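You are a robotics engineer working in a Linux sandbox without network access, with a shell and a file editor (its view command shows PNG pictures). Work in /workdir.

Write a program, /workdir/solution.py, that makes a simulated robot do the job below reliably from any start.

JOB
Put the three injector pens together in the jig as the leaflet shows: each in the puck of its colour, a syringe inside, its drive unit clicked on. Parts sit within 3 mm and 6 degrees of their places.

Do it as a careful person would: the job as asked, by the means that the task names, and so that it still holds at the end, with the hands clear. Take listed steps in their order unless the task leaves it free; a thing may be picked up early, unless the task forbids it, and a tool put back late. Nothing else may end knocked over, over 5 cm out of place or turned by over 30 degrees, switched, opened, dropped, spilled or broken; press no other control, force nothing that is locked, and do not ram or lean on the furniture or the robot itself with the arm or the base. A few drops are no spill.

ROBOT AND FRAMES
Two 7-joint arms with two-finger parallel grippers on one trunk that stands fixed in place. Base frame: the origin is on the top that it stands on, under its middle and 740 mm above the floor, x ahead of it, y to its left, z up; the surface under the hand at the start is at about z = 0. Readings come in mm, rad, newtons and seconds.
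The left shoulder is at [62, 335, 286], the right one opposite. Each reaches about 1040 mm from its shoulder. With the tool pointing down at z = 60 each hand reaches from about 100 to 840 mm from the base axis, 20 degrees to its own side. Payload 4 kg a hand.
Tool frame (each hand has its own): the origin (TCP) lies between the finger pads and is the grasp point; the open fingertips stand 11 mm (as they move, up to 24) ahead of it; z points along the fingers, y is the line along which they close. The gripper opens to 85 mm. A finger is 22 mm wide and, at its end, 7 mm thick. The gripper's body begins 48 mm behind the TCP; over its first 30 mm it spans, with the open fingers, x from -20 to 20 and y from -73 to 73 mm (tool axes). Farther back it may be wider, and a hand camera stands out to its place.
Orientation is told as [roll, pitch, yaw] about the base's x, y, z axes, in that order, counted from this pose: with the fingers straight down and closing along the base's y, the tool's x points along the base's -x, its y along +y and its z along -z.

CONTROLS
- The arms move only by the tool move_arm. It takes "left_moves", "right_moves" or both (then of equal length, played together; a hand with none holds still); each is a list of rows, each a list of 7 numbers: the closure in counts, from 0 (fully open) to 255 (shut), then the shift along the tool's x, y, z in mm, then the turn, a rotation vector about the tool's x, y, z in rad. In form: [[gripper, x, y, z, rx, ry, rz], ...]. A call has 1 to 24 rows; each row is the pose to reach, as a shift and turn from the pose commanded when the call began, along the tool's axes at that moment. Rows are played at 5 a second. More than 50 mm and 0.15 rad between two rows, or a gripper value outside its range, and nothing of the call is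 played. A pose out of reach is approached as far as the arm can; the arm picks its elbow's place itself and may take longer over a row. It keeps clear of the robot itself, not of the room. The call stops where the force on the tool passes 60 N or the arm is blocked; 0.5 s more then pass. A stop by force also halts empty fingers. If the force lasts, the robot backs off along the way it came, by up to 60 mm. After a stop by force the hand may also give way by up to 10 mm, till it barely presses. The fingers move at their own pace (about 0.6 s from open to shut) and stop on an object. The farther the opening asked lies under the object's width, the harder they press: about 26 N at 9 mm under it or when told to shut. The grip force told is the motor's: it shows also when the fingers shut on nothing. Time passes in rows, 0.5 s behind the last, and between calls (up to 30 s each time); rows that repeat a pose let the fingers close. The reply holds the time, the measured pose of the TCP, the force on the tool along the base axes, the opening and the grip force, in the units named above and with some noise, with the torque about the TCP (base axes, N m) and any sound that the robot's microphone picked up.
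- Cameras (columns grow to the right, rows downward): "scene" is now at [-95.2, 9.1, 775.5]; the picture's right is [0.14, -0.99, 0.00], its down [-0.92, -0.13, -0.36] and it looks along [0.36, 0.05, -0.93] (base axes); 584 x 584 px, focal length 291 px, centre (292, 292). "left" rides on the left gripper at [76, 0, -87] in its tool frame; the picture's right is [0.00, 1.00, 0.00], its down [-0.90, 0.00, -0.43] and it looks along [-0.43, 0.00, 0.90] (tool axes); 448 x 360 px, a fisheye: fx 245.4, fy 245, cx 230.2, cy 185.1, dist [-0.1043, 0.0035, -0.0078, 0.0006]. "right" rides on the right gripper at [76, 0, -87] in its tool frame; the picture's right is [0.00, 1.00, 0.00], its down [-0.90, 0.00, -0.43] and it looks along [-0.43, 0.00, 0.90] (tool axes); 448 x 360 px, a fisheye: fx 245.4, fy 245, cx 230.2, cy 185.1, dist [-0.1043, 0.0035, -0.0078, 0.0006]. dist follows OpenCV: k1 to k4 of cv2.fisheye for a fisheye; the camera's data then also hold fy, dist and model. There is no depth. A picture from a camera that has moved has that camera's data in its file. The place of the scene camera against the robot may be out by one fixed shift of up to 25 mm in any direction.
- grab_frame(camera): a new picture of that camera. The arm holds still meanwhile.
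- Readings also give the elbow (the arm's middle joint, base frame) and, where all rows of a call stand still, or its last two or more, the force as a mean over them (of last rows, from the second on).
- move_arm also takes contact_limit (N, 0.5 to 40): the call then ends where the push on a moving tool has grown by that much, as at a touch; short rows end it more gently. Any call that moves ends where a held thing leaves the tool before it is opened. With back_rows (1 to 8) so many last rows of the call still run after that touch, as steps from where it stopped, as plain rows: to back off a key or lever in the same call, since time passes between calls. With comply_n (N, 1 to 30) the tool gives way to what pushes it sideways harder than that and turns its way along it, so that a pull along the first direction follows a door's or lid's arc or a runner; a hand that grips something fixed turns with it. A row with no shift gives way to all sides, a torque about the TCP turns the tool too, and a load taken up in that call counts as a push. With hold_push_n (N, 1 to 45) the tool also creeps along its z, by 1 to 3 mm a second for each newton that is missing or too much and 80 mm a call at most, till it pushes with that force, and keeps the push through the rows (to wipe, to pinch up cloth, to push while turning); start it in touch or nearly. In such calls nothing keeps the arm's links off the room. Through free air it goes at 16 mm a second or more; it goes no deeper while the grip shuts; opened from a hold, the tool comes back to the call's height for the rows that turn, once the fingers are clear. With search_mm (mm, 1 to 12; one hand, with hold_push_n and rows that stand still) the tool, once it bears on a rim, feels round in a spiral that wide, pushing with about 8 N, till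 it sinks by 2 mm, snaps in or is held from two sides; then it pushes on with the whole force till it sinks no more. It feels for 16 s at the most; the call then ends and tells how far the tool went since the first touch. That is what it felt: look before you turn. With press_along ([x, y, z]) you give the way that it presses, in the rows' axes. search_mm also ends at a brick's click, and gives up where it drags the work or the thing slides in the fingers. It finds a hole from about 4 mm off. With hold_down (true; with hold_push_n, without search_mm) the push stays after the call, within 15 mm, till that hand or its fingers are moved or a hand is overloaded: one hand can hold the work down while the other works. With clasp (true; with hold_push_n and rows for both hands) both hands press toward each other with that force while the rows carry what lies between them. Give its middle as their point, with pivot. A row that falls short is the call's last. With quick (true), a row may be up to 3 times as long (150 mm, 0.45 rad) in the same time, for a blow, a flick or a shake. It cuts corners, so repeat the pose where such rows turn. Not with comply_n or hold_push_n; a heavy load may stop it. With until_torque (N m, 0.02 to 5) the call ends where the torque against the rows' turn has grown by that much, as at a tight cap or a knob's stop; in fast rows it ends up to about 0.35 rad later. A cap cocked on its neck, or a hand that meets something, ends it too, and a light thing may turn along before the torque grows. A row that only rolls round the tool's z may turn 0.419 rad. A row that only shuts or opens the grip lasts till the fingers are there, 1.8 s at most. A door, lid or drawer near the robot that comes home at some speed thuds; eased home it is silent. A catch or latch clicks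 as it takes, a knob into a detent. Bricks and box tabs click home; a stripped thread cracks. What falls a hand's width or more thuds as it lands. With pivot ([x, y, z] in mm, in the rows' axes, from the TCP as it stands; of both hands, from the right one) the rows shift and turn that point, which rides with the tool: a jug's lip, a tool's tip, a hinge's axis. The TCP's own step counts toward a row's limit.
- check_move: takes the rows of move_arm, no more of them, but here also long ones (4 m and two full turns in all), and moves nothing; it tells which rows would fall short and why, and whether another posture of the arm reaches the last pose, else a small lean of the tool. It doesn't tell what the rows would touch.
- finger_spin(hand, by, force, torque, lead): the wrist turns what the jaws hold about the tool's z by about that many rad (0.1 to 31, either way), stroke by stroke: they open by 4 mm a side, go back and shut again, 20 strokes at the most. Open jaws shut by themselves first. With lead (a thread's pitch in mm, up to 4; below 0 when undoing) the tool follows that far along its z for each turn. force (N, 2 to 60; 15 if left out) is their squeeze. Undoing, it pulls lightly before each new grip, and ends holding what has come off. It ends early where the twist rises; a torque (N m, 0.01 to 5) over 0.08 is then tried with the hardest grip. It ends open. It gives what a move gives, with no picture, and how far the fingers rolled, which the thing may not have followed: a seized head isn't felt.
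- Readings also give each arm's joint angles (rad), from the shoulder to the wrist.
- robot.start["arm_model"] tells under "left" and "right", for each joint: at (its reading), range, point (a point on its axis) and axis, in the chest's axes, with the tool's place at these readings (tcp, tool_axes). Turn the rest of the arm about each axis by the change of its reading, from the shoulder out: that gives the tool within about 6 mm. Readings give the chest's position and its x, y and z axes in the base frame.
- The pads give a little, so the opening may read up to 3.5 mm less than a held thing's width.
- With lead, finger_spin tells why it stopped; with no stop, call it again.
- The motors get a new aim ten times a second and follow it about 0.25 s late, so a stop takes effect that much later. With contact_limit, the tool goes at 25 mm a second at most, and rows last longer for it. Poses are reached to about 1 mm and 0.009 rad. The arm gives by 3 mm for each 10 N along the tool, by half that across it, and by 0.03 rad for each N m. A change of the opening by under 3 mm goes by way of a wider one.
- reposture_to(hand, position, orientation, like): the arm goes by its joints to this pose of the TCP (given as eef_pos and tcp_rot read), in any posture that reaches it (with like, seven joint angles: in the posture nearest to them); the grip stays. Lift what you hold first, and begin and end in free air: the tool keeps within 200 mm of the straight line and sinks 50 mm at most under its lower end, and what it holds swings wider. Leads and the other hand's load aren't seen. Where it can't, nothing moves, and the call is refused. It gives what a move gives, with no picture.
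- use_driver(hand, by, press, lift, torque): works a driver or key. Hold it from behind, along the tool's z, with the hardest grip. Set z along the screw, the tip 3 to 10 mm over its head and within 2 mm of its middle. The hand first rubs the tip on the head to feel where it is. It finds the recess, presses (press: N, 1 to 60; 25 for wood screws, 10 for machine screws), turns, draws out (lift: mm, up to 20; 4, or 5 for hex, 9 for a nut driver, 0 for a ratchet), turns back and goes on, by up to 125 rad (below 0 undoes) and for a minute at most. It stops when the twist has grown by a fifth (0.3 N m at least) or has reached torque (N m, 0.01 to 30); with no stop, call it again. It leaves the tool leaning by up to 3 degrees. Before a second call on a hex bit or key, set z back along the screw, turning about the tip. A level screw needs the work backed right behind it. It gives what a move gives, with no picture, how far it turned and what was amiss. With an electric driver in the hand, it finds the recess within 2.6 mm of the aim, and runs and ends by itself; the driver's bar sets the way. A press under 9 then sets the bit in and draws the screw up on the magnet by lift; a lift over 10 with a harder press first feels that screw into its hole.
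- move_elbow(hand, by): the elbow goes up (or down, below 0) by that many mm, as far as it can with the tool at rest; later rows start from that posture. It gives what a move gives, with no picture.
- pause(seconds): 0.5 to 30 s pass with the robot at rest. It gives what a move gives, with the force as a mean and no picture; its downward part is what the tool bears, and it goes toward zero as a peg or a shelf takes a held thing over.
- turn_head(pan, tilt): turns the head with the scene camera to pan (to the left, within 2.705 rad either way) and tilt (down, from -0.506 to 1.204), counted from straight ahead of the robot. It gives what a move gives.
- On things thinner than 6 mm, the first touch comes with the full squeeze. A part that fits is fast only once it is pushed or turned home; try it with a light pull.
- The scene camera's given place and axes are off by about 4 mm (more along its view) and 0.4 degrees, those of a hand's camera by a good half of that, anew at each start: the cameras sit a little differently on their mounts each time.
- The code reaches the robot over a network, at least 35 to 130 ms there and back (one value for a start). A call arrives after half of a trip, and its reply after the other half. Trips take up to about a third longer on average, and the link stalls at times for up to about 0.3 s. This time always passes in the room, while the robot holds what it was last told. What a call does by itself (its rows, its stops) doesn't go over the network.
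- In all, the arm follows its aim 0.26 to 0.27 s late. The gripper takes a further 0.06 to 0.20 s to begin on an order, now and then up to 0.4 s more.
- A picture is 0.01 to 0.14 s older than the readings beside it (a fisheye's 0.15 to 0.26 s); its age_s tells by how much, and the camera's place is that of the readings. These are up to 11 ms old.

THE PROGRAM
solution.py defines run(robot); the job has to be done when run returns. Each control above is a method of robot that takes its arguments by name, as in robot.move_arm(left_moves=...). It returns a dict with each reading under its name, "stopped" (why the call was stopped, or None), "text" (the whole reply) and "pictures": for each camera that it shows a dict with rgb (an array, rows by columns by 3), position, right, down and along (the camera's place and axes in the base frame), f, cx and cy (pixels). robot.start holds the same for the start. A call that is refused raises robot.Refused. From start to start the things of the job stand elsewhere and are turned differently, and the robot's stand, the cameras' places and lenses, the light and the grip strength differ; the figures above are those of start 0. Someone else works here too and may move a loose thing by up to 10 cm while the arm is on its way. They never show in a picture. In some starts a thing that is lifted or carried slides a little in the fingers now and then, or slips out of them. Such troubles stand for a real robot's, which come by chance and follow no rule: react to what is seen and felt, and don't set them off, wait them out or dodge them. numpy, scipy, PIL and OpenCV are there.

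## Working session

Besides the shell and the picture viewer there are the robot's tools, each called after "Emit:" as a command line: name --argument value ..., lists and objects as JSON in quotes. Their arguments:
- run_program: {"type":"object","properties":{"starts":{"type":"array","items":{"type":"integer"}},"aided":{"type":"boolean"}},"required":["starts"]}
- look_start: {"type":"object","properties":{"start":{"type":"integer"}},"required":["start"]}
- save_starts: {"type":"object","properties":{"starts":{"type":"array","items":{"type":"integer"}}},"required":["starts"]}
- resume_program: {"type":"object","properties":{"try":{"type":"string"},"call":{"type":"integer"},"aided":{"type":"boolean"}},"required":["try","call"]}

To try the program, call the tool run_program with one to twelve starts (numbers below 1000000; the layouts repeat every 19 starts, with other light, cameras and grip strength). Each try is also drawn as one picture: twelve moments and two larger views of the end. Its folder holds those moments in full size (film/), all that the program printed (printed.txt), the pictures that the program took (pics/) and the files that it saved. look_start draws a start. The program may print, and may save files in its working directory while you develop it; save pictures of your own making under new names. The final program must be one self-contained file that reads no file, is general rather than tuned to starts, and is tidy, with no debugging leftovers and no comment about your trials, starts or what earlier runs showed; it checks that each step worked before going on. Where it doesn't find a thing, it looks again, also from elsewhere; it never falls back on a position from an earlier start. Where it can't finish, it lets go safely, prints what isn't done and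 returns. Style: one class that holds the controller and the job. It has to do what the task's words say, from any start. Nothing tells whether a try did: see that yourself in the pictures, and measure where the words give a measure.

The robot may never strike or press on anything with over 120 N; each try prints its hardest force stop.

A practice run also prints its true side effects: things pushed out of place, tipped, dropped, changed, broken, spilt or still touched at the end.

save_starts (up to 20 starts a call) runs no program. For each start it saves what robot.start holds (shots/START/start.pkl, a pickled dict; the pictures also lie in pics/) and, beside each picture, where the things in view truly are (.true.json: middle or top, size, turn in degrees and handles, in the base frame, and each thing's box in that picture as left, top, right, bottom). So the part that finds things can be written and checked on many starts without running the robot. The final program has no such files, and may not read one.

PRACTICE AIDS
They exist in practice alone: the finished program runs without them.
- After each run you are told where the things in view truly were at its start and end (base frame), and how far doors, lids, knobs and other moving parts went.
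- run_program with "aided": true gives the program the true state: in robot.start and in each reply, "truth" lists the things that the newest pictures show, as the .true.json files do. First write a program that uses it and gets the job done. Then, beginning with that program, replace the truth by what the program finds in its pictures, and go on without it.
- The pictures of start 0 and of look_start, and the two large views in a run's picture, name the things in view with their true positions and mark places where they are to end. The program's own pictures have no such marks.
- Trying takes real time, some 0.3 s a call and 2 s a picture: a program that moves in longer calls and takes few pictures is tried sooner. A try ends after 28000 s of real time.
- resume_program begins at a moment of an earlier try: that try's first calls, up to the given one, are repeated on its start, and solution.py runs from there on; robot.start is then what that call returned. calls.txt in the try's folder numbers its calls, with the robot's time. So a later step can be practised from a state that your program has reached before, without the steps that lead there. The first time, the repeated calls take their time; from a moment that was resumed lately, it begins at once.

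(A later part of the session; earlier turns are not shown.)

```bash
cd /workdir && cat src/p4_*.py src/p5_*.py
```

```text
    # ------------------------------------------------------------------ seeing

    def look(self):
        """A view from the working hand: colours relative to the table, and where the hand hides it."""
        picture = self.robot.grab_frame(camera=self.hand)["pictures"][self.hand]
        axes = np.array([picture[name] for name in ("right", "down", "along")], float).T
        view = Record(told=(np.array(picture["position"], float), turn(rotvec(axes))), hand=self.pose(),
                      focal=np.float32([picture["f"], picture["fy"]]),
                      centre=np.float32([picture["cx"], picture["cy"]]),
                      lens=np.float32([*picture["dist"][::-1], 1]))
        self.aim(view, self.mount.get(self.hand, np.zeros(6)))
        rgb = cv2.GaussianBlur(np.float32(picture["rgb"]), (0, 0), 0.6)
        rows, columns = rgb.shape[:2]
        free = cv2.circle(np.zeros((rows, columns), np.float32), (columns // 2, rows // 2), 216, 1, -1)
        place, axes = view.hand
        spheres = hand_spheres(self.reading("finger_gap"))
        spheres = spheres[spheres[:, 2] > -90]
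        centres = place + spheres[:, :3] @ axes.T
        sizes = 1.3 * spheres[:, 3] * view.focal[0] / norm(centres - view.place) + 3
        discs = np.int32(project(view, centres)[:, None] + sizes[:, None, None] * level(YAWS[::3])[:, :2])
        links = [discs[(spheres[:, 2] < -15) & (side * spheres[:, 1] > 0)].reshape(-1, 2) for side in (1, -1)]
        for shape in (*discs, *links):
            cv2.fillConvexPoly(free, cv2.convexHull(shape), 0)
        ground = sample(np.dstack([cv2.blur(rgb, (5, 5)), free]), project(view, TABLE[::3, ::3])).reshape(-1, 4)
        ground = ground[ground[:, 3] > 0.99, :3]
        if len(ground) < 50:
            ground = rgb[free > 0]
        by_blueness = ground[np.argsort((ground[:, 2] + 8) / (ground[:, 0] + 8))]
        table = np.median(by_blueness[len(ground) // 2:], axis=0)
        view.image = np.dstack([rgb / np.maximum(table, 10), free])
        return view

    @staticmethod
    def aim(view, mount):
        """Correct a view's camera pose by a shift and a turn along its own axes."""
        place, axes = view.told
        view.place, view.axes = place + axes @ mount[:3], axes @ turn(mount[3:])

    @staticmethod
    def without(view, parts):
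        """The view with what these parts cover left out."""
        free = view.image[..., 3].copy()
        for part in parts:
            ring = (RADIUS[part.kind] + 1.5) * level(YAWS[::3]) @ turn(swing(UP, part.axis)).T
            ends = np.vstack([part.foot + part.axis * along + ring for along in (0, LENGTH[part.kind])])
            cv2.fillConvexPoly(free, cv2.convexHull(np.int32(project(view, ends).round())), 0)
        return changed(view, image=np.dstack([view.image[..., :3], free]))

    @staticmethod
    def nearest(views, point, count=6):
        """The nearest of the views that show this point; all of them if none does."""
        showing = [view for view in views if sample(view.image, project(view, point[None, None]))[0, 0, 3] > 0.99]
        return sorted(showing or views, key=lambda view: norm(view.place - point))[:count]

    @staticmethod
    def score(part, feet, axes, views, reach=0.8):
        """How well the views show the part at each of these poses.

        The pictures are probed either side of the outline, at `reach` mm and a little farther.
        A sharp edge counts, as do the line's shading and the right material on its inner side.
        """
        model = OUTLINE[part.kind]
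        looks = np.float32([LOOK[part.colour if name == "colour" else name] for name in model.materials])
        heights = model.points[:, 2]
        total, weight = np.zeros(len(feet)), np.full(len(feet), 4.0)
        for view in views:
            toward = view.place - feet
            above = (toward * axes).sum(-1, keepdims=True)
            facing = unit(toward - above * axes)
            basis = np.float32(np.stack([facing, np.cross(axes, facing), axes], 1))
            points = np.float32(feet)[:, None] + model.points @ basis
            pixels = project(view, points)
            along = project(view, points + model.tangents @ basis) - pixels
            scale = np.float32(view.focal[0] / norm(toward - axes * LENGTH[part.kind] / 2))[:, None]
            across = unit(along[..., ::-1] * np.float32([-1, 1]))
            near, far = np.maximum(reach * scale, 1), np.maximum(max(reach, 2.2) * scale, 2)
            probes = np.array([sample(view.image, pixels + across * way[..., None]) for way in (-far, -near, near, far)])
            deep, inner, outer, beyond = tones(probes)
            shown = (probes[..., 3].min(0) > 0.99) & (model.ends * (above - heights) >= 0) & (heights >= HIDDEN[part.holder])
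            shown = shown * np.minimum(norm(along) / scale, 1)
            step, wide = norm((probes[1] - probes[2])[..., :3]), norm((probes[0] - probes[3])[..., :3])
            cues = step / (step + 0.4) - 0.6 * wide / (wide + 0.8)
            cues += model.shading[:, 0] * np.tanh(5 * (inner - outer)[..., 0])
            cues += model.shading[:, 1] * np.tanh(4 * (inner + outer - deep - beyond)[..., 0])
            cues += (0.1 + 0.2 * reach) * (likeness(deep, looks) - 0.5 * likeness(beyond, looks))
            total += (shown * cues).sum(1)
            weight += shown.sum(1)
        return total / weight

    def refine(self, part, views, freedom, stiffness=0.0, rounds=10):
        """A copy of the part at the best pose nearby, found by a shrinking random search.

        Each row of `freedom` is one way in which it may differ: a shift of the foot and of the top.
        A holder is fitted along with the part, but does not count toward its score.
        """
        views = self.nearest(views, middle(part))
        ends = np.concatenate([part.foot, part.foot + part.axis * LENGTH[part.kind]])
        bodies = [part, changed(part, kind=part.holder, holder=None)] if part.holder else [part]

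        def poses(steps):
            foot, top = np.split(ends + steps @ freedom, 2, axis=-1)
            axis = unit(top - foot)
            return (foot + top - axis * LENGTH[part.kind]) / 2, axis

        mean, cover = np.zeros(len(freedom)), np.eye(len(freedom))
        for reach in np.geomspace(min(np.abs(freedom).max(), 0.4 * RADIUS[part.kind], 4.0), 0.7, rounds):
            steps = self.random.multivariate_normal(mean, cover, 30 * len(freedom))
            scores = sum(self.score(body, *poses(steps), views, reach) for body in bodies) - stiffness * (steps ** 2).sum(1)
            best = steps[np.argsort(-scores)[:len(steps) // 6]]
            cover = 0.25 * cover + 0.75 * (best - mean).T @ (best - mean) / len(best)
            mean = best.mean(0)
        foot, axis = poses(mean[None])
        return changed(part, foot=foot[0], axis=axis[0], score=self.score(part, foot, axis, views)[0])

    def has_its_colour(self, part, views):
        """Whether the views show the part's coloured stretch, or a standing syringe's flange."""
        if not part.colour and part.axis[2] < 1:
            return True
        core = part.foot + np.outer(np.linspace(*BAND[part.kind], 12), part.axis)
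        look, shares = np.float32(LOOK[part.colour or "flange"]), []
        for view in self.nearest(views, core[6]):
            seen = sample(view.image, project(view, core[None] + 8 * unit(view.place - core[6])))
            shares.append(np.sort(likeness(tones(seen), look) * seen[..., 3])[0, -3])
        return np.percentile(shares, 75) > 0.3

    def stand(self, part, views):
        """The part fitted as standing upright on, or in, whatever is below it."""
        place = middle(part) * (1, 1, 0)
        place[2] = max([0] + [top for centre, yaw, half, top in self.slabs
                              if (abs((place - centre) @ frame(yaw))[:2] - half).max() < 4])
        holder = next((holder.kind for holder in (*self.pucks.values(), *self.holders)
                       if holder.kind in HIDDEN and norm(holder.foot - place) < 9), None)
        return self.refine(changed(part, foot=place, axis=UP, holder=holder), views, 3 * SLIDING)

    def fit_freely(self, part, views, spread, stiffness=0.0):
        """The part fitted in all five ways in which it can differ."""
        across = turn(swing(UP, part.axis)).T[:2]
        freedom = np.vstack([np.c_[across, 0 * across], np.c_[0 * across, across], np.tile(part.axis, 2)])
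        fitted = self.refine(part, views, spread * freedom, stiffness, rounds=12)
        return self.stand(fitted, views) if fitted.axis[2] > 0.99 and fitted.foot[2] < 20 else fitted

    def measure(self, part, views):
        """The part fitted anew to close views, in the ways in which a resting part can differ."""
        if part.axis[2] < 1:
            return self.fit_freely(part, views + self.nearest(self.views, middle(part), 3), 1.5, 0.001)
        return self.refine(part, views, 3 * SLIDING)

    def measure_held(self, views):
        """Find how the held part now sits in the fingers, in which it may slide and swivel."""
        views = [changed(view, place=(view.place - view.hand[0]) @ view.hand[1], axes=view.hand[1].T @ view.axes,
                         image=np.dstack([view.image[..., :3], np.ones_like(view.image[..., 3])])) for view in views]
        part = self.held
        slides, swivels = (grid.ravel() for grid in np.meshgrid(np.linspace(-24, 24, 33), np.linspace(-0.6, 0.6, 61)))
        turns = turn(np.outer(swivels, Y))
        feet = part.contact + turns @ (part.foot - part.contact) + slides[:, None] * (turns @ part.axis)
        doubt = abs(slides) / 400 + np.minimum(abs(swivels) * (0.5 if part.firm else 0.1), 0.1)
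        index = (self.score(part, feet, turns @ part.axis, views, 1.3) - doubt).argmax()
        part = changed(part, foot=feet[index], axis=turns[index] @ part.axis, firm=True)
        sideways = np.cross(Y, part.axis)
        ends = part.foot + np.outer((0, LENGTH[part.kind]), part.axis) - part.contact
        freedom = [np.tile(shift, 2) for shift in (1.5 * part.axis, 0.6 * sideways, 0.4 * Y)]
        freedom += [np.cross(0.015 * spin, ends).ravel() for spin in (Y, sideways)]
        self.held = self.refine(part, views, np.array(freedom), 0.003)
        if self.held.score < SEEN / 2:
            raise RuntimeError(f"the {part.kind} is not seen in the fingers")

    def neck_is_open(self, shell, views):
        """Whether a shell's neck shows as a bright ring round a hole, which a syringe's flange covers."""
        top, contrasts = shell.foot + UP * (LENGTH["shell"] + 0.5), []
        for view in self.nearest([view for view in views if unit(view.place - top)[2] > 0.75], top, 4):
            shell = self.refine(shell, [view], SLIDING, rounds=5)
            rings = shell.foot + UP * (LENGTH["shell"] + 0.5) + np.array([2.0, 3.8, 7.2])[:, None, None] * level(YAWS)
            brightness = tones(sample(view.image, project(view, rings)))[..., 0]
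            contrasts.append(np.median(brightness[2]) - brightness[:2].mean())
        return np.median(contrasts) > 0.1

    # ------------------------------------------------------------------ finding

    @staticmethod
    def merge(views, heights, paint, fade=0.4):
        """Maps of the table at these heights: what `paint` makes of the views, averaged over them.

        They fade where few of the views see the place.
        """
        total, size, coarse = 0, TABLE.shape[1::-1], cv2.resize(TABLE, None, fx=0.25, fy=0.25)
        for view in views:
            free = view.image[..., 3:]
            layers = np.float32(np.dstack([paint(tones(view.image)), np.ones_like(free)]) * free)
            total = total + np.array([sample(layers, cv2.resize(project(view, coarse + UP * z), size)) for z in heights])
        return total[..., :-1] / (total[..., -1:] + fade)

    def colour_maps(self, views, heights, colour):
        """How much the views agree on finding this colour at each place and height."""
        maps = self.merge(views, heights, lambda tone: likeness(tone, np.float32(LOOK[colour])))
        return [votes[..., 0] * (self.before_leaflet(TABLE + UP * z) > 8) for votes, z in zip(maps, heights)]

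    @staticmethod
    def respond(votes, stencil, size, yaw):
        """How a map responds to a stencil, a function of two lengths, at each place."""
        x, y = np.meshgrid(*[np.arange(-size, size + 1, CELL)] * 2)
        return cv2.filter2D(votes, -1, np.float32(stencil(x * np.cos(yaw) + y * np.sin(yaw), y * np.cos(yaw) - x * np.sin(yaw))))

    @staticmethod
    def peaks(maps, count, apart):
        """The strongest separate peaks of a stack of table maps, as (layer, place)."""
        best, layer, found = np.max(maps, 0).ravel(), np.argmax(maps, 0).ravel(), []
        places = TABLE.reshape(-1, 3)
        for _ in range(count):
            index = best.argmax()
            found.append((layer[index], places[index]))
            best[norm(places - places[index]) < apart] = -np.inf
        return found

    def match(self, votes, stencil, size, yaws):
        """The place and the yaw at which a stencil fits a map best."""
        for _ in range(2):
            layer, place = self.peaks([self.respond(votes, stencil, size, yaw) for yaw in yaws], 1, 0)[0]
            yaw, yaws = yaws[layer], yaws[layer] + np.radians(np.arange(-4, 5))
        return place, yaw

    def find_leaflet(self, views):
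        """The leaflet's lower edge: paper behind a line of its width, and none before or beside it."""
        paper = self.merge(views, [0], lambda tone: np.clip((tone[..., 1] - tone[..., 2]) / 0.2, 0, 1) * (tone[..., 0] > -0.1))

        def edge(x, y):
            return (abs(x) < 14) * np.where(abs(y) < LEAFLET.half_width, np.sign(x), -1.0 * (x > 0))

        foot, yaw = self.match(paper[0, ..., 0], edge, 250, np.radians(np.arange(-18, 19, 6)))
        self.leaflet = Record(foot=foot, yaw=yaw)

    def find_boards(self, views):
        """The two dark boards with their holders, and the jig's plate under the pucks."""
        dark = self.merge(views, [BOARD], lambda tone: np.clip((tone[..., 1] - tone[..., 2]) / 0.1, 0, 1) * (tone[..., 0] < -0.2))
        dark = dark[0, ..., 0] * (self.before_leaflet(TABLE) > 0)
        first, _, last = feet = [puck.foot for puck in self.pucks.values()]
        self.slabs, self.holders = [(np.mean(feet, axis=0), bearing(last - first), (136, 40), PLATE)], []
        for half, rows in BOARDS:
            def board(x, y):
                outside = np.maximum(abs(x) - half[0], abs(y) - half[1])
                return (outside < 12) * np.where(outside > -12, -np.sign(outside), 0.2)

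            centre, yaw = self.match(dark, board, 145, np.radians(np.arange(0, 180, 6)))
            self.slabs.append((centre, yaw, half, BOARD))
            ways = [[upright(kind, None, centre + frame(yaw) @ (along, way * across, BOARD))
                     for kind, across in rows.items() for along in (-HOLDER_PITCH, 0, HOLDER_PITCH)] for way in (1, -1)]
            self.holders += max(ways, key=lambda holders: sum(self.refine(holder, views, 2 * SLIDING, rounds=4).score
                                                              for holder in holders if holder.kind in OUTLINE))
            dark[(abs((TABLE - centre) @ frame(yaw))[..., :2] < half).all(-1)] = 0

    def find_pucks(self, views):
        """Rough places of the pucks: the best ring of each colour at the height of their tops."""
        for colour in COLOURS:
            votes = self.colour_maps(views, [RIM["shell"]], colour)[0]
            place, _ = self.match(votes, lambda x, y: abs(np.hypot(x, y) - 17) < 5.5, 25, [0])
            self.pucks[colour] = self.refine(upright("puck", colour, place + UP * PLATE), views, 3 * SLIDING)
            if self.pucks[colour].score < SEEN:
                raise RuntimeError(f"the {colour} puck is not seen")

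    def calibrate(self, views):
        """Fit how the working hand's camera truly sits, and the pucks' places, to its views of the jig."""
        top, sightings = UP * LENGTH["puck"], []
        for view in views:
            for index, puck in enumerate(self.pucks.values()):
                rim = puck.foot + top + 26 * level(YAWS[::3])
                clear = sample(view.image, project(view, rim[None]))[..., 3].mean() > 0.8
                if clear and unit(view.place - puck.foot)[2] > 0.65:
                    seen = self.refine(puck, [view], 3 * SLIDING)
                    if seen.score > SEEN:
                        sightings.append((view, index, project(view, seen.foot + top)))
        if len(sightings) < 6:
            raise RuntimeError("too few clear sights of the pucks")
        usual = np.repeat([2.0, 0.004], 3)

        def misfit(x):
            feet = np.c_[x[6:].reshape(3, 2), [PLATE] * 3]
            for view in views:
                self.aim(view, x[:6] * usual)
            errors = [project(view, feet[index] + top) - pixel for view, index, pixel in sightings]
            return np.concatenate([*errors, 0.12 * x[:6]])

        def slopes(x):
            return np.stack([(misfit(x + step) - misfit(x - step)) / 0.4 for step in 0.2 * np.eye(12)], 1)

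        start = np.concatenate([np.zeros(6), *(puck.foot[:2] for puck in self.pucks.values())])
        fit = least_squares(misfit, start, slopes, loss="soft_l1", f_scale=0.2)
        self.mount[self.hand] = fit.x[:6] * usual
        for view in views:
            self.aim(view, self.mount[self.hand])
        for puck, place in zip(self.pucks.values(), fit.x[6:].reshape(3, 2)):
            puck.foot = np.array([*place, PLATE])

    def best_guess(self, part, along, axes, views):
        """A rough fit of a part that rests on something, with that point of its length where its foot is given."""
        feet = part.foot - axes * along
        lowest = feet[:, 2] + np.minimum(axes[:, 2], 0) * LENGTH[part.kind] - RADIUS[part.kind] * norm(axes[:, :2])
        feet[:, 2] -= lowest - np.clip(lowest, 0, BOARD)
        views = self.nearest(views, part.foot)
        index = self.score(part, feet, axes, views, 0.4 * RADIUS[part.kind]).argmax()
        return self.refine(changed(part, foot=feet[index], axis=axes[index]), views, 4 * np.tile(np.eye(3), 2), rounds=4)

    def best_fits(self, guesses, views, count):
        """Full fits of the best guesses. What lies in the leaflet's face is one of its drawings."""
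        def real(part):
            ends = part.foot + np.outer((0, LENGTH[part.kind]), part.axis)
            return self.before_leaflet(ends).min() > RADIUS[part.kind] - 4 and -3 < ends[:, 2].min() < 45

        guesses = sorted(filter(real, guesses), key=lambda guess: -guess.score)[:count]
        return list(filter(real, (self.fit_freely(guess, views, 2.5) for guess in guesses)))

    def find_coloured(self, kind, colour, views):
        """Fits of a shell or drive unit to the spots of its colour, however it may rest there."""
        heights = (11, 22, 38, 64, 75)
        maps = [cv2.GaussianBlur(votes, (0, 0), 2) for votes in self.colour_maps(views, heights, colour)]
        fallen = np.vstack([unit(level(YAWS) + rise * UP) for rise in (-0.5, -0.2, 0, 0.2, 0.5, 1)])
        guesses = [self.best_guess(upright(kind, colour, place + UP * heights[layer]), np.mean(BAND[kind]), axes, views)
                   for layer, place in self.peaks(maps, 6, 20) for axes in (UP[None], fallen)]
        return self.best_fits(guesses, views, 2)

    def find_fallen_syringes(self, views):
        """Fits of a syringe to grey streaks of its length that differ from all that is round them."""
        def patch(along, across, length):
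            return lambda x, y: (abs(x - along) < length / 2) * (abs(y - across) < 3.5) / (7 * length / CELL ** 2)

        layers, maps, guesses, heights = [], [], [], (6, 17)
        for height, tone in zip(heights, self.merge(views, heights, lambda tone: tone, 0.01)):
            for yaw in YAWS / 2:
                core, *around = (self.respond(tone, patch(*where), 55, yaw) for where in
                                 ((0, 0, 64), (0, 11, 64), (0, -11, 64), (49, 0, 10), (-49, 0, 10)))
                contrast = np.min([norm((core - other) * np.float32((0.3, 1, 1))) for other in around], axis=0)
                grey = likeness(core, np.float32(LOOK["streak"]))
                maps.append(grey * np.minimum(contrast, 0.12) * (self.before_leaflet(TABLE + UP * height) > 3))
                layers.append((height, yaw))
        self.dbg = np.max(maps, 0)
        for layer, place in self.peaks(maps, 10, 20):
            height, yaw = layers[layer]
            axes = np.vstack([unit(way * level(yaw) + rise * UP) for way in (1, -1) for rise in (-0.3, -0.15, 0, 0.15, 0.3)])
            along = np.arange(28, 53, 4).repeat(len(axes))[:, None]
            guesses.append(self.best_guess(upright("syringe", None, place + UP * height), along, np.tile(axes, (7, 1)), views))
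        self.dbg2 = guesses
        return self.best_fits(guesses, views, 3)

    def lacking(self, kind, colour):
        """How many parts of this kind and colour are neither fitted nor found."""
        return (1 if colour else 3) - sum((part.kind, part.colour) == (kind, colour) for part in (*self.fitted.values(), *self.loose))

    def adopt(self, fits, views, least):
        """Take the best of these fits for the parts that are lacking."""
        for part in sorted(fits, key=lambda part: -part.score):
            apart = all(norm(middle(part) - middle(other)) > 12 for other in (*self.fitted.values(), *self.loose))
            if part.score > least and apart and self.lacking(part.kind, part.colour) and self.has_its_colour(part, views):
                self.loose.append(part)

    def check_pens(self):
        """See what is in the pucks. A drive unit counts only if it is known to have clicked."""
        clicked, self.fitted = self.fitted, {}
        for colour, puck in self.pucks.items():
            shell, drive = (self.refine(seated(kind, puck), self.views, SLIDING, 0.002) for kind in ("shell", "drive"))
            capped = drive.score > SEEN and self.has_its_colour(drive, self.views)
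            if capped and ("drive", colour) in clicked:
                self.fitted.update({(kind, colour): clicked[kind, colour] for kind in STEPS})
            elif capped:
                self.fitted.update({(kind, colour): seated(kind, puck) for kind in STEPS[:2]})
                self.loose.append(drive)
            elif shell.score > SEEN:
                self.fitted["shell", colour] = shell
                if not self.neck_is_open(shell, self.views):
                    self.fitted["syringe", colour] = seated("syringe", puck)

    def find_parts(self):
        """Find all parts: in the pens, in the holders, where they last were, or else anywhere."""
        self.check_pens()
        guesses = [upright(kind, colour, holder.foot) for kind, colour in SORTS for holder in self.holders
                   if (kind, holder.kind) in (("shell", "cup"), ("syringe", "tube"))]
        fits = [self.stand(guess, self.views) for guess in guesses if self.has_its_colour(guess, self.views)]
        fits += [self.measure(part, self.views) for part in self.loose]
        self.loose = []
        self.adopt(fits, self.views, 1.4 * SEEN)
        for coloured in (True, False):
            views = [self.without(view, [*self.pucks.values(), *self.fitted.values(), *self.loose]) for view in self.views]
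            for kind, colour in SORTS:
                if bool(colour) == coloured and self.lacking(kind, colour):
                    fits += self.find_coloured(kind, colour, views) if colour else self.find_fallen_syringes(views)
            self.adopt([part for part in fits if bool(part.colour) == coloured], views, SEEN)

    def survey(self):
        """Look over the table and find everything; with the other hand too, unless all is found at once."""
        self.held = None
        stray = self.random.uniform((-40, 0, -0.4), (30, 50, 0.4)) * bool(self.views)
        self.views = []
        for hand in sorted(SIDE, key=lambda hand: hand != self.hand):
            self.use(hand)
            self.gap, views = 0.0, []
            for x, y, z, yaw in SURVEY:
                self.travel(*self.station(x + stray[0], y - np.sign(y) * stray[1], z, yaw + stray[2]))
                views.append(self.look())
            self.find_leaflet(self.views + views)
            if not self.mount:
                self.find_pucks(views)
            centre = np.mean([puck.foot for puck in self.pucks.values()], axis=0) + UP * LENGTH["puck"]
            for pose in self.viewpoints(centre, (250, 215, 290, 215)):
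                self.travel(*pose)
                views.append(self.look())
            if hand not in self.mount:
                self.calibrate(views)
            self.views += views
            if len(self.mount) == len(SIDE):
                self.find_boards(self.views)
                self.find_parts()
                if len(self.fitted) + sum(part.score > 1.25 * SEEN for part in self.loose) == 9:
                    break
```

```bash
cd /workdir && cat src/p6_*.py dev/wrap.py
```

```text
    # ------------------------------------------------------------------ handling

    def holding(self):
        return bool(self.held) and self.reading("finger_gap") > 4

    def foot_height(self):
        return carried(self.held, *self.pose()).foot[2]

    def upright_at(self, foot, axes):
        """The pose nearest to these axes in which the held part is upright with its foot there."""
        axes = turn(swing(axes @ self.held.axis, UP)) @ axes
        return foot - axes @ self.held.foot, axes

    def replace(self, part, by=None):
        self.loose = [other for other in self.loose if other is not part] + [by] * bool(by)
        return by

    def inspect(self, part):
        """Look at a fallen part from all round, with the hand that reaches it best."""
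        above = middle(part) + 150 * UP
        self.use(max(SIDE, key=lambda hand: joints(hand, above, tool(YAWS))[1].max()))
        self.gap, views = 0.0, []
        for pose in self.viewpoints(middle(part), (225, 225, 225)):
            self.travel(*pose)
            views.append(self.look())
        self.views += views
        turned = changed(part, foot=part.foot + part.axis * LENGTH[part.kind], axis=-part.axis)
        seen = max((self.fit_freely(guess, self.views, 2.5) for guess in (part, turned)), key=lambda fit: fit.score)
        if seen.score < SEEN:
            raise RuntimeError(f"the {part.kind} is not where it seemed to be")
        return self.replace(part, seen)

    def reach_for(self, part, plan, beyond=0.0):
        """Bring the open fingers to the part, following it with the camera. Gives the part as last seen."""
        self.use(plan.hand)
        self.gap, grip, axes, views = plan.grip.gap, plan.grip, plan.axes, []
        self.travel(plan.place + UP * 60, axes)
        for far in (True, False):
            views.append(self.look())
            seen = self.measure(part, views)
            if seen.score < SEEN or norm(middle(seen) - middle(part)) > 7:
                raise RuntimeError(f"the {part.kind} is no longer where it was seen")
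            part = self.replace(part, seen)
            axes = turn(swing(axes @ grip.axis, part.axis)) @ axes
            place = part.foot - axes @ grip.foot
            if far:
                self.line(place + UP * 45, axes)
            if far or norm(place - self.pose()[0]) > 0.8:
                if self.line(place + UP * beyond * far, axes, step=5, rest=1, contact_limit=3):
                    if self.pose()[0][2] - place[2] > 2.5:
                        raise RuntimeError(f"the fingers met something on the way to the {part.kind}")
                    self.rise(1.0)
        return part

    def pick(self, part, plan):
        part, grip = self.reach_for(part, plan), plan.grip
        self.set_fingers(0.0)
        if not grip.width - 4 < self.reading("finger_gap") < grip.width + 5:
            self.set_fingers(grip.gap)
            raise RuntimeError(f"the fingers did not close on the {part.kind}")
        self.held = changed(grip, foot=in_tool(part, *self.pose()).foot * (1, 0, 1))
        self.replace(part)
        self.rise(45, step=9)

    def rake(self, part, plan):
        """Press lightly on a fallen part with the fingertips astride it, and draw it into the open."""
        part = self.reach_for(part, plan, 6.0)
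        self.press(3)
        self.line(self.aimed[0] + plan.shift, step=4, hold_push_n=3, press_along=(-self.aimed[1][2]).tolist())
        self.rise(40, step=8)
        return self.replace(part, changed(part, foot=part.foot + plan.shift))

    def let_go(self):
        """Open the fingers, lift them off, and give the part's pose."""
        part = carried(self.held, *self.pose())
        self.set_fingers(self.held.gap)
        self.held = None
        self.rise(60, step=15, rest=1)
        return Record(kind=part.kind, colour=part.colour, foot=part.foot, axis=part.axis, holder=None)

    def set_down(self, goals):
        """Stand or lay the held part on the open table."""
        place, axes = self.plan_put(goals)
        self.travel(place + UP * 40, axes)
        self.measure_held(self.look())
        part = carried(self.held, place, axes)
        if goals[0].upright:
            place, axes = self.upright_at(part.foot * (1, 1, 0), axes)
        self.line(place + UP * 25, axes)
        if not self.line(place - UP * 15, step=4, contact_limit=2):
            raise RuntimeError(f"the {part.kind} did not come to rest on the table")
        part = self.let_go()
        part = self.stand(part, [self.look()]) if goals[0].upright else part
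        self.loose.append(part)
        if goals[0].upright and part.score < SEEN:
            raise RuntimeError(f"the {part.kind} did not stay standing")
        return part

    def move_aside(self, part):
        """Stand the part on the open table or, failing that, lay or draw it there for a better grip."""
        for upright in (False,) if part.kind == "syringe" else (True, False):
            goals = self.free_spots(part, upright)
            plan = self.plan(part, self.grips(part), goals)
            if plan:
                self.pick(part, plan)
                return self.set_down(goals)
        plan = self.plan_rake(part) if part.axis[2] < 0.95 else None
        if not plan:
            raise RuntimeError(f"no way to grip the {part.kind}")
        return self.rake(part, plan)

    # ------------------------------------------------------------------ the job

    def seat(self, kind):
        """The goal of a part of this kind in the pen in work."""
        place = np.array([*self.pucks[self.pen].foot[:2], SEAT[kind]])
        return Record(place=place, upright=True, rim=RIM[kind], cost=0)

    def line_up(self, kind):
        """Bring the held part to its pen and measure both. Gives the pen's axis and the tool's axes."""
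        goal = self.seat(kind)
        base = self.pucks[self.pen] if kind == "shell" else self.fitted["shell", self.pen]
        _, axes = self.plan_put([goal])
        rim = np.array([*goal.place[:2], goal.rim])
        for _ in range(3):
            place, axes = self.upright_at(rim + UP * 45, axes)
            # Stand back until the camera sees the rim past the fingers and the part.
            edges = np.array([self.held.foot + RADIUS[kind] * X, [11, 0, fingertip(0)]]) - LENS
            while bearing(((rim - place) @ axes - LENS)[::-2]) < bearing(edges[:, ::-2]).max() + 0.07:
                place = place - 5 * unit(axes[:, 0] * (1, 1, 0))
            if norm(place - self.aimed[0]) < 30 and norm(rotvec(axes @ self.aimed[1].T)) < 0.7:
                self.line(place, axes, rest=1)
            else:
                self.travel(place, axes)
            view = self.look()
            self.measure_held(view)
            if norm(self.upright_at(rim, axes)[1] - axes).max() < 0.08:
                break
        seen = self.measure(base, [self.without(view, [carried(self.held, *self.pose())])])
        if seen.score < 0.7 * SEEN or norm(seen.foot - base.foot) > 6:
            raise RuntimeError(f"the {self.pen} {base.kind} is not seen in its place")
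        self.line(*self.upright_at(seen.foot * (1, 1, 0) + UP * (goal.rim + 25), axes), step=12)
        return seen.foot * (1, 1, 0), axes

    def put_shell_in(self, centre, axes):
        self.settle(*self.upright_at(centre + UP * (RIM["shell"] + 5), axes))
        self.line(*self.upright_at(centre + UP * (SEAT["shell"] - 3), axes), step=4, contact_limit=3)
        if self.foot_height() > SEAT["shell"] + 6:
            self.press(8, search_mm=4)
        return self.foot_height() < RIM["shell"] - 12

    def put_syringe_in(self, centre, axes):
        """Lower the syringe as far as the fingers allow, and a little to one side if it meets the rim."""
        depth, height = self.release_height(self.held, self.seat("syringe")), RIM["syringe"] + 5
        for offset in (0, 1.8 * X, -1.8 * X, 1.8 * Y, -1.8 * Y):
            spot = centre + (axes @ (offset * np.ones(3))) * (1, 1, 0) * (1 if height > RIM["syringe"] else 0.6)
            self.settle(*self.upright_at(spot + UP * height, axes))
            self.line(*self.upright_at(spot + UP * depth, axes), step=5, contact_limit=2.5)
            if self.foot_height() < min(depth + 8, 68):
                return True
            height = self.foot_height() + 4
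            self.rise(4)
        return False

    def put_drive_on(self, centre, axes):
        """Hook the tilted drive unit's bore over the neck, right it, and push it home."""
        rim = centre + UP * RIM["drive"]
        _, axes = self.upright_at(rim, axes)
        sides = level(YAWS[::3])
        turns = turn(0.49 * np.cross(UP, sides)) @ axes
        places = rim - turns @ self.held.foot
        side = sides[(self.strain(places, turns, 2 * RADIUS["drive"])[self.hand] + turns[:, 2, 2]).argmin()]
        lip = self.held.foot + BORE * side @ axes  # the low edge of the bore, in the tool frame

        def hooked(out, height, tilt):
            turned = turn(0.49 * tilt * np.cross(UP, side)) @ axes
            return rim + side * (NECK + out) + UP * height - turned @ lip, turned

        self.line(*hooked(4, 10, 1), rest=1)
        self.line(*hooked(4, 10, 1))
        height = -3.5
        if self.line(*hooked(4, height, 1), step=3, contact_limit=2):
            place, turned = self.pose()
            height = (place + turned @ lip - rim)[2] + 0.6
        self.play([hooked(out, height, 1) for out in (2, 0, -1.5, -3)], rest=1, contact_limit=4)
        self.play([hooked(-3, height - (height + 3.5) * t, 1 - t) for t in np.arange(1, 11) / 10], rest=1, contact_limit=4)
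        self.heard = ""
        self.line(*hooked(0, -14, 0), step=2, contact_limit=4)
        if self.foot_height() > SEAT["drive"] + 7.5:
            return False
        for force in (16, 24, 32):
            self.press(force)
            if "snap" in self.heard:
                break
        self.rise(force * 0.25)
        return "snap" in self.heard or self.shell_follows()

    def shell_follows(self):
        """Try the drive unit with a short pull, and see whether the shell comes along."""
        self.rise(14, step=4, rest=1)
        shell = self.fitted["shell", self.pen]
        view = self.without(self.look(), [carried(self.held, *self.pose())])
        stayed, followed = (self.refine(changed(shell, foot=shell.foot + UP * lift, sunk=shell.sunk - lift), [view], SLIDING, 0.01).score
                            for lift in (0, 14))
        if followed > stayed:
            self.rise(-15, step=3, contact_limit=4)
        return followed > stayed

    def confirm(self, part):
        """Check in a picture that a part which has been let go is in its place."""
        view, puck = self.look(), self.pucks[self.pen]
        if part.kind == "syringe":
            return not self.neck_is_open(self.measure(self.fitted["shell", self.pen], [view]), [view])
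        seen = self.measure(part, [view])
        part.foot = seen.foot
        return seen.score > SEEN and norm((seen.foot - puck.foot)[:2]) < 4

    def fetch(self, kind):
        """Pick up the part of this kind for the pen in work, in a grip that can put it in."""
        parts = [part for part in self.loose if part.kind == kind and part.colour in (None, self.pen)]
        if not parts:
            raise RuntimeError(f"no {kind} is seen")
        part = min(parts, key=lambda part: (part.axis[2], part.foot[0]))
        for _ in range(3):
            if part.axis[2] < 1:
                part = self.inspect(part)
            plan = self.plan(part, self.grips(part), [self.seat(kind)]) if kind != "drive" or part.axis[2] > 0.95 else None
            if plan:
                return self.pick(part, plan)
            part = self.move_aside(part)
        raise RuntimeError(f"no grip found that puts the {kind} in")

    def fit(self, kind):
        """Fit the part of this kind to the pen in work."""
        if (kind, self.pen) in self.fitted:
            return
        if kind != "shell":
            self.fit(STEPS[STEPS.index(kind) - 1])
        self.fetch(kind)
        put_in = {"shell": self.put_shell_in, "syringe": self.put_syringe_in, "drive": self.put_drive_on}[kind]
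        for _ in range(4):
            centre, axes = self.line_up(kind)
            if put_in(centre, axes):
                break
            self.rise(RIM[kind] + 25 - self.foot_height(), step=8)
            self.unease[self.hand] += 0.5
        else:
            raise RuntimeError(f"the {kind} does not go in")
        part = changed(self.let_go(), foot=centre + UP * SEAT[kind], axis=UP, sunk=LENGTH["puck"] * (kind == "shell"))
        self.fitted[kind, self.pen] = part
        if not self.confirm(part):
            raise RuntimeError(f"the {kind} is not seen in its place")

    def make_room(self):
        """Stand up the drive units that lie, and move away those that crowd a puck."""
        for part in list(self.loose):
            crowds = min(norm((middle(part) - puck.foot)[:2]) for puck in self.pucks.values()) < 58
            if part.kind == "drive" and (crowds or part.axis[2] < 1):
                for _ in range(3):
                    part = self.move_aside(part if part.axis[2] == 1 else self.inspect(part))
                    if part.axis[2] == 1:
                        break

    def withdraw(self):
        """Take the hand up out of the way, with anything that it still holds set down on the table."""
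        self.aimed = self.pose()
        if not self.holding():
            self.gap = max(self.gap, float(self.reading("finger_gap")))
        self.rise(max(215 - self.aimed[0][2], 0), step=15)
        if self.holding():
            self.set_down(self.free_spots(self.held, upright=self.held.kind != "syringe" and abs(self.held.pitch) < 1))

    def persist(self, step, *arguments, tries=6):
        """Do a step. After each mishap, get clear, survey the table and try again."""
        for _ in range(tries):
            try:
                if self.unsure:
                    self.withdraw()
                    self.survey()
                self.unsure = False
                step(*arguments)
                self.unease = dict.fromkeys(SIDE, 0.0)
                return True
            except (RuntimeError, self.robot.Refused) as mishap:
                print(f"Trying again: {mishap}")
                self.unsure = True
                self.unease[self.hand] += 1.0
        return False

    def begin(self):
        """Bring both arms to their waiting places and survey the table."""
        for hand in SIDE:
            self.hand = hand
            self.aimed = self.pose()
            self.unfold()
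            self.park()
        self.survey()

    def assemble(self):
        if self.persist(self.begin, tries=3):
            self.persist(self.make_room, tries=3)
            given_up = set()
            for kind in STEPS:
                for self.pen in (colour for colour in COLOURS if colour not in given_up):
                    if not self.persist(self.fit, kind):
                        given_up.add(self.pen)
        for step in (self.withdraw, self.park):
            try:
                step()
            except (RuntimeError, self.robot.Refused) as mishap:
                print(f"While getting clear: {mishap}")
        missing = [f"{colour} {kind}" for kind in STEPS for colour in COLOURS if (kind, colour) not in self.fitted]
        print("Not fitted: " + ", ".join(missing) if missing else "All three pens are assembled.")


def run(robot):
    PenAssembler(robot).assemble()


# ---- development wrapper
import pickle, time, traceback
np.set_printoptions(precision=1, suppress=True, linewidth=200)
Base = PenAssembler
def show(v):
    if isinstance(v, Record) and hasattr(v, 'kind'):
        return f"<{(v.colour or '')[:1]}{v.kind[:2]} {middle(v).round(1)}" + ('' if v.axis[2] == 1 else f" ax({v.axis[0]:.2f} {v.axis[1]:.2f} {v.axis[2]:.2f})") + (f" s{v.score:.2f}>" if hasattr(v, 'score') else '>')
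    return str(v)
class Spy:
    def __init__(s, robot): s.r = robot; s.start = robot.start; s.Refused = robot.Refused; s.last = None
    def __getattr__(s, n):
        def call(**k):
            s.last = getattr(s.r, n)(**k); return s.last
        return call
class Dev(Base):
    def __init__(s, robot):
        Base.__init__(s, Spy(robot)); s.out = open('log.txt', 'w'); s.shots = []; s.truth = []; s.t0 = time.process_time(); s.count = {}
    def log(s, *a): print('%6.1f %5.1f' % (s.state['time_s'], time.process_time() - s.t0), s.hand[0], *map(show, a), file=s.out, flush=True)
    def take_reply(s, r):
        Base.take_reply(s, r)
        for l in r['text'].split('\n'):
            if not any(l.startswith(k) for k in ('time_s', 'left_', 'right_', 'chest', 'head pan', 'truth')) and 'joints allow' not in l and 'as much as was asked' not in l and not l.endswith('can: row 1'): s.log('   >>', l.replace('; the commanded pose is now the measured one', '')[:150])
    def look(s):
        v = Base.look(s); g = s.robot.last; s.truth = g.get('truth', [])
        tag = '/'.join(f.name for f in traceback.extract_stack()[-5:-1] if f.name != 'w')
        s.shots.append({**{k: x for k, x in s.state.items() if k not in ('pictures', 'text')}, **g, 'tag': tag, 'hand': s.hand, 'held': s.held and vars(s.held), 'mount': dict(s.mount), 'pucks': {c: p.foot for c, p in s.pucks.items()}, 'pen': s.pen})
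        return v
    def err(s, part, truth=None):
        T = [t for t in (truth or s.truth) if part.kind in t['name'] and 'board' not in t['name'] and (part.colour or '') in t['name']]
        if not T: return ''
        t = min(T, key=lambda t: norm(middle(part) - t['centre'])); return f"err{(middle(part) - t['centre']).round(1)} tilt {np.degrees(np.arccos(np.clip(part.axis[2],-1,1))):.0f}/{t['tilt']}"
    def survey(s):
        n = len(s.shots); Base.survey(s); T = [t for x in s.shots[n:] for t in x.get('truth', [])]
        s.log('SURVEY', f'#{n}-{len(s.shots)}', 'leaflet', s.leaflet.foot[:2], round(np.degrees(s.leaflet.yaw)), 'slabs', *[f"{c[:2]}{np.degrees(y):.0f}" for c, y, *_ in s.slabs], 'fitted', len(s.fitted))
        s.log('    ', *[f"{(p.colour or '')[:1]}{p.kind[:2]} {p.score:.2f} " + (f'{middle(p).round()} {s.err(p, T)}' if p.axis[2] < 1 or 'err' not in s.err(p, T) or max(map(abs, map(float, s.err(p, T)[4:].split(']')[0].split()))) > 2.5 else 'ok') + ' |' for p in s.loose])
    def measure(s, part, views):
        r = Base.measure(s, part, views); s.log('  measure', f'#{len(s.shots)-1}', r, 'd', r.foot - part.foot, s.err(r)); return r
    def measure_held(s, view):
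        h = s.held; Base.measure_held(s, view); p = carried(s.held, *s.pose())
        s.log('  held', f'#{len(s.shots)-1}', p, 'dfoot', s.held.foot - h.foot, 'daxis', np.degrees(s.held.axis - h.axis), s.err(p), 'gap', s.reading('finger_gap'))
    def inspect(s, part):
        r = Base.inspect(s, part); s.log('inspect', f'#{len(s.shots)-1}', part, r, s.err(r)); return r
    def reach_for(s, part, plan, *a):
        g = plan.grip; s.log('RAKE' if a else 'PICK', part, plan.hand, getattr(plan, 'shift', ''), f'gap {g.gap:.0f}', f'cost {plan.cost:.1f} pitch {np.degrees(g.pitch):.0f} contact {g.contact} s {(g.contact - g.foot) @ g.axis:.0f} lean {np.degrees(np.arccos(-plan.axes[2,2])):.0f}')
        return Base.reach_for(s, part, plan, *a)
    def travel(s, place, axes):
        Base.travel(s, place, axes); q = s.reading('joint angles')
        if abs(q[2]) > 0.6: s.log('posture', q, place)
    def play(s, poses, rest=0, **feel):
        poses = list(poses); q = s.reading('joint angles')
        try: return Base.play(s, poses, rest, **feel)
        except RuntimeError:
            s.log('play failed', len(poses), 'from', poses[0][0], 'to', poses[-1][0], 'at', s.pose()[0], 'q', q, s.reading('joint angles'), 'want', joints(s.hand, *poses[min(19, len(poses) - 1)])[0]); raise
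    def neck_is_open(s, shell, views):
        r = Base.neck_is_open(shell, views); s.log('  neck open', r); return r
    def persist(s, step, *a, **k):
        def step2(*a):
            try: return step(*a)
            except Exception as e: s.log('MISHAP', step.__name__, a, s.pen, repr(e)[:150], [f.name for f in traceback.extract_tb(e.__traceback__)][1:]); raise
        return Base.persist(s, step2, *a, **k)
def traced(name):
    def w(s, *a, **k):
        r = getattr(Base, name)(s, *a, **k); s.log(name, s.pen, '->', r, *(['foot', carried(s.held, *s.pose()).foot] if s.held else [])); return r
    setattr(Dev, name, w)
for name in ('put_shell_in', 'put_syringe_in', 'put_drive_on', 'confirm', 'set_down', 'shell_follows', 'rake'): traced(name)
#EXTRA
def run(robot):
    j = Dev(robot)
    try: j.assemble()
    except Exception: j.log('CRASH', traceback.format_exc()); raise
    finally:
        j.log('END', len(j.fitted)); pickle.dump(j.shots, open('shots.pkl', 'wb'))
```

```bash
cd /workdir && cat dev/off.py dev/ds.py dev/v10.py dev/v12.py dev/ed.py dev/lg.sh build.sh; ls runs 2>/dev/null | tail -30; ls
```

```text
"""offline harness on recorded shots"""
from crop import *
import time, os, types
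exec(''.join(open(f).read() for f in sorted(glob.glob('/workdir/src/p[0-6]_*.py'))))
np.set_printoptions(precision=1,suppress=True,linewidth=190)
class Fake:
    Refused=ValueError
    def grab_frame(s,camera): return s.shot
def job(S):
    r=Fake(); r.start=S[0]; j=PenAssembler(r)
    if 'mount' in S[-1]:
        j.mount=S[-1]['mount']; j.pucks={c:Record(kind='puck',colour=c,foot=f,axis=UP,holder=None) for c,f in S[-1]['pucks'].items()}
    return j
def mk(j,s):
    j.state=j.robot.shot=s; j.hand=s['hand']; v=j.look(); v.s=s; return v
def show(v):
    return f"<{(v.colour or '')[:1]}{v.kind[:2]} {middle(v).round(1)}" + ('' if v.axis[2] == 1 else f" ax({v.axis[0]:.2f} {v.axis[1]:.2f} {v.axis[2]:.2f})") + (f" s{v.score:.2f}>" if hasattr(v, 'score') else '>')
def err(part,T):
    T=[t for t in T if part.kind in t['name'] and 'board' not in t['name'] and (part.colour or '') in t['name']]
    return min((middle(part)-t['centre'] for t in T),key=norm) if T else np.full(3,np.nan)
def draw(v,part,half=60,n=240,txt=''):
    P=middle(part); z=unit(P-v.place); ex=unit(np.cross(z,UP)); ey=np.cross(z,ex); g=np.linspace(-half,half,n)
    im=sample(v.image,project(v,P+g[None,:,None]*ex+g[:,None,None]*ey)); im=np.uint8(np.clip(im[...,:3]*(110,125,140)*(.6+.4*im[...,3:]),0,255)).copy()
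    m=OUTLINE[part.kind]; t=v.place-part.foot; ab=t@part.axis; f=unit(t-ab*part.axis); Q=part.foot+m.points@np.array([f,np.cross(part.axis,f),part.axis])
    Q=Q[(m.ends*(ab-m.points[:,2])>=0)&(m.points[:,2]>=HIDDEN[part.holder])]; d=Q-v.place; Q=v.place+d*(norm(P-v.place)/(d@z))[:,None]-P
    for x,y in zip(Q@ex,Q@ey):
        x,y=int(round((x+half)/2/half*(n-1))),int(round((y+half)/2/half*(n-1)))
        if 0<=x<n-1 and 0<=y<n-1: im[y:y+2,x:x+2]=(255,255,0)
    cv2.putText(im,txt,(3,12),0,.4,(255,255,0)); return im
"""all recorded views with truth"""
from off import *
RUNS=['015_start1','015_start2','015_start3','015_start4','015_start5','015_start7','019_start0','020_start0','020_start7']
def views_of(run):
    S=load(run); j=job(S)
    if run.startswith('015'):
        j.mount,j.pucks=pickle.load(open('/workdir/dev/mounts.pkl','rb'))[run]
    V=[]
    for i,s in enumerate(S):
        if 'fy' not in s['pictures'].get(s['hand'],{}): continue
        v=mk(j,s); v.i=i; v.run=run; v.truth=s['truth']; v.tag=s['tag']; v.tcp=j.pose(); v.gap=float(j.reading('finger_gap')); v.held=s.get('held'); del v.s; V.append(v)
    return j,V
def kind_of(t):
    if 'board' in t['name']: return None
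    for k in STEPS:
        if k in t['name']: return k
def part_of(t):
    k=kind_of(t); c=t['name'].split()[0]; C=np.array(t['centre'])
    return Record(kind=k,colour=c if c in COLOURS else None,foot=C-UP*LENGTH[k]/2,axis=UP,holder=None)
def situation(t,v):
    k=kind_of(t)
    if not k: return None
    z=t['centre'][2]; near=norm(np.array(t['centre'])-v.tcp[0])<55 and v.gap<23.5 and v.gap>5
    if near: return 'held'
    if t['tilt']>20: return 'lying'
    if k=='shell': return {55:'seated',57:'holder',45:'table'}.get(z)
    if k=='syringe': return {62:'seated',52:'holder'}.get(z)
    return {125:'seated',37:'table',47:'table',49:'holder'}.get(z)
def cache():
    D={}
    for run in RUNS:
        j,V=views_of(run)
        if run=='020_start7': V=V[:130]
        for v in V: v.image=np.uint8(np.clip(v.image*64+.5,0,255))
        D[run]=(j.pucks,V)
    pickle.dump(D,open('/tmp/ds.pkl','wb'))
def dataset(runs=None):
    D=pickle.load(open('/tmp/ds.pkl','rb'))
    return {r:d for r,d in D.items() if not runs or r in runs}
def f32(v): return changed(v,image=np.float32(v.image)/64)
if __name__=='__main__':
    cache(); D=dataset()
    import collections
    for r,(p,V) in D.items():
        print(r,dict(collections.Counter((kind_of(t)[:2],situation(t,v)) for v in V for t in v.truth if kind_of(t))))
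"""find_parts on recorded surveys"""
from ds import *
import sys
D=dataset()
SETS=[('015_start1',0,14),('015_start2',0,14),('015_start3',0,14),('015_start4',0,14),('015_start5',0,14),('015_start7',0,14),('019_start0',0,18),('019_start0',24,33),('019_start0',33,42),('020_start0',35,44),('020_start0',63,72),('020_start0',72,81),('020_start7',0,18),('020_start7',29,38),('020_start7',38,47),('020_start7',77,86),('020_start7',86,95),('015_start7',61,79)]
out=[]
for r,a,b in [SETS[int(i)] for i in sys.argv[1:]] or SETS:
    j=job(load('017')); j.pucks,V=D[r]; j.pucks={c:upright('puck',c,p.foot) for c,p in j.pucks.items()}
    j.views=V=[f32(v) for v in V if a<=v.i<b]; T=[t for v in V for t in v.truth]
    t0=time.time(); j.find_leaflet(V); j.find_boards(V); t1=time.time(); j.find_parts(); t2=time.time()
    print(r,a,'%.0f %.0fs'%(t1-t0,t2-t1),'fitted',*[k[:2]+c[0] for k,c in j.fitted],'|',*[f"{p.kind[:2]}{'' if p.axis[2]==1 else 'L'} {p.score:.2f} {norm(err(p,T)):.1f}|" for p in j.loose],len(j.fitted)+len(j.loose),flush=True)
    for p in j.loose:
        if not norm(err(p,T))<4 or p.kind=='syringe' and p.axis[2]<1: out+=[draw(v,p,60,200,f'{r[2:]} {a} {p.score:.2f}') for v in (j.nearest(V,middle(p))*3)[:3]]
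if out: sheet(out,6)
from ds import *
import sys
D=dataset(['015_start7','020_start0','020_start7']); out=[]
np.set_printoptions(precision=2)
for r,a,b in [('020_start0',63,72),('020_start0',72,81),('020_start7',77,86),('020_start7',86,95),('020_start7',77,95),('015_start7',61,79)]:
    j=job(load('017')); j.pucks,V=D[r]; j.pucks={c:upright('puck',c,p.foot) for c,p in j.pucks.items()}
    j.views=V=[f32(v) for v in V if a<=v.i<b]; T=list({t['name']+str(np.round(np.array(t['centre'])/20)):t for v in V for t in v.truth}.values())
    j.find_leaflet(V); j.find_boards(V); t=[t for t in T if kind_of(t)=='syringe' and t['tilt']>60][0]
    W=[j.without(v,[*j.pucks.values(),*[part_of(u) for u in T if kind_of(u) and u['tilt']<5]]) for v in V]
    t0=time.time(); F=j.find_fallen_syringes(W); print(r,a,'%.0fs'%(time.time()-t0),t['centre'],*map(show,F)); print('    ',*['%.2f/%.0f'%(g.score,norm(middle(g)-t['centre'])) for g in j.dbg2],np.array([norm(v.place-t['centre']) for v in j.nearest(W,np.array(t['centre']))]).round())
    m=j.merge(W,[6],lambda t:t,0.01)[0]; rgb=np.exp(m[...,:1]+np.dstack([m[...,1],0*m[...,1],m[...,2]]))*(110,125,150)
    out+=[np.uint8(np.clip(rgb,0,255)).transpose(1,0,2)[::-1,::-1],np.uint8(np.clip(j.dbg*2200,0,255)).T[::-1,::-1,None].repeat(3,2)]
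sheet(out,2)
def edit(file,*pairs):
    f=open('/workdir/src/'+file).read()
    for a,b in pairs:
        assert f.count(a)==1, (f.count(a),a)
        f=f.replace(a,b)
    open('/workdir/src/'+file,'w').write(f)
def between(file,a,b,new):
    f=open('/workdir/src/'+file).read(); i=f.index(a); j=f.index(b,i+1) if b else len(f)
    open('/workdir/src/'+file,'w').write(f[:i]+new+f[j:])
#!/bin/sh
# lg.sh run-prefix [grep pattern]
for d in /workdir/runs/$1*/; do echo "== $(basename $d)"; grep -E "${2:-.}" $d/log.txt | sed -E 's/^ *([0-9]+)\.[0-9] +[0-9.]+ /\1 /; s/  +/ /g; s/\[ /[/g; s/ \]/]/g' | cut -c1-${3:-170}; done
#!/bin/sh
# build.sh [dev [extra.py]]
cd /workdir; cat src/p[0-6]_*.py > /tmp/final.py
if [ "$1" = dev ]; then python - "$2" <<'P'
import sys
w=open('/workdir/dev/wrap.py').read()
if sys.argv[1]: w=w.replace('#EXTRA',open('/workdir/dev/'+sys.argv[1]).read())
open('/workdir/solution.py','w').write(open('/tmp/final.py').read()+w)
P
else cp /tmp/final.py solution.py; fi
python -m py_compile solution.py && wc -l /tmp/final.py
002_start7
003_start0
004_start0
005_start0
006_start0
007_start0
008_start0
010_start18
011_start18
012_start0
013_start0
014_start0
015_start1
015_start2
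015_start3
015_start4
015_start5
015_start7
016_start7
017_start0
018_start0
019_start0
020_start0
020_start7
__pycache__
build.sh
dev
pics
runs
shots
solution.py
src
start0
```

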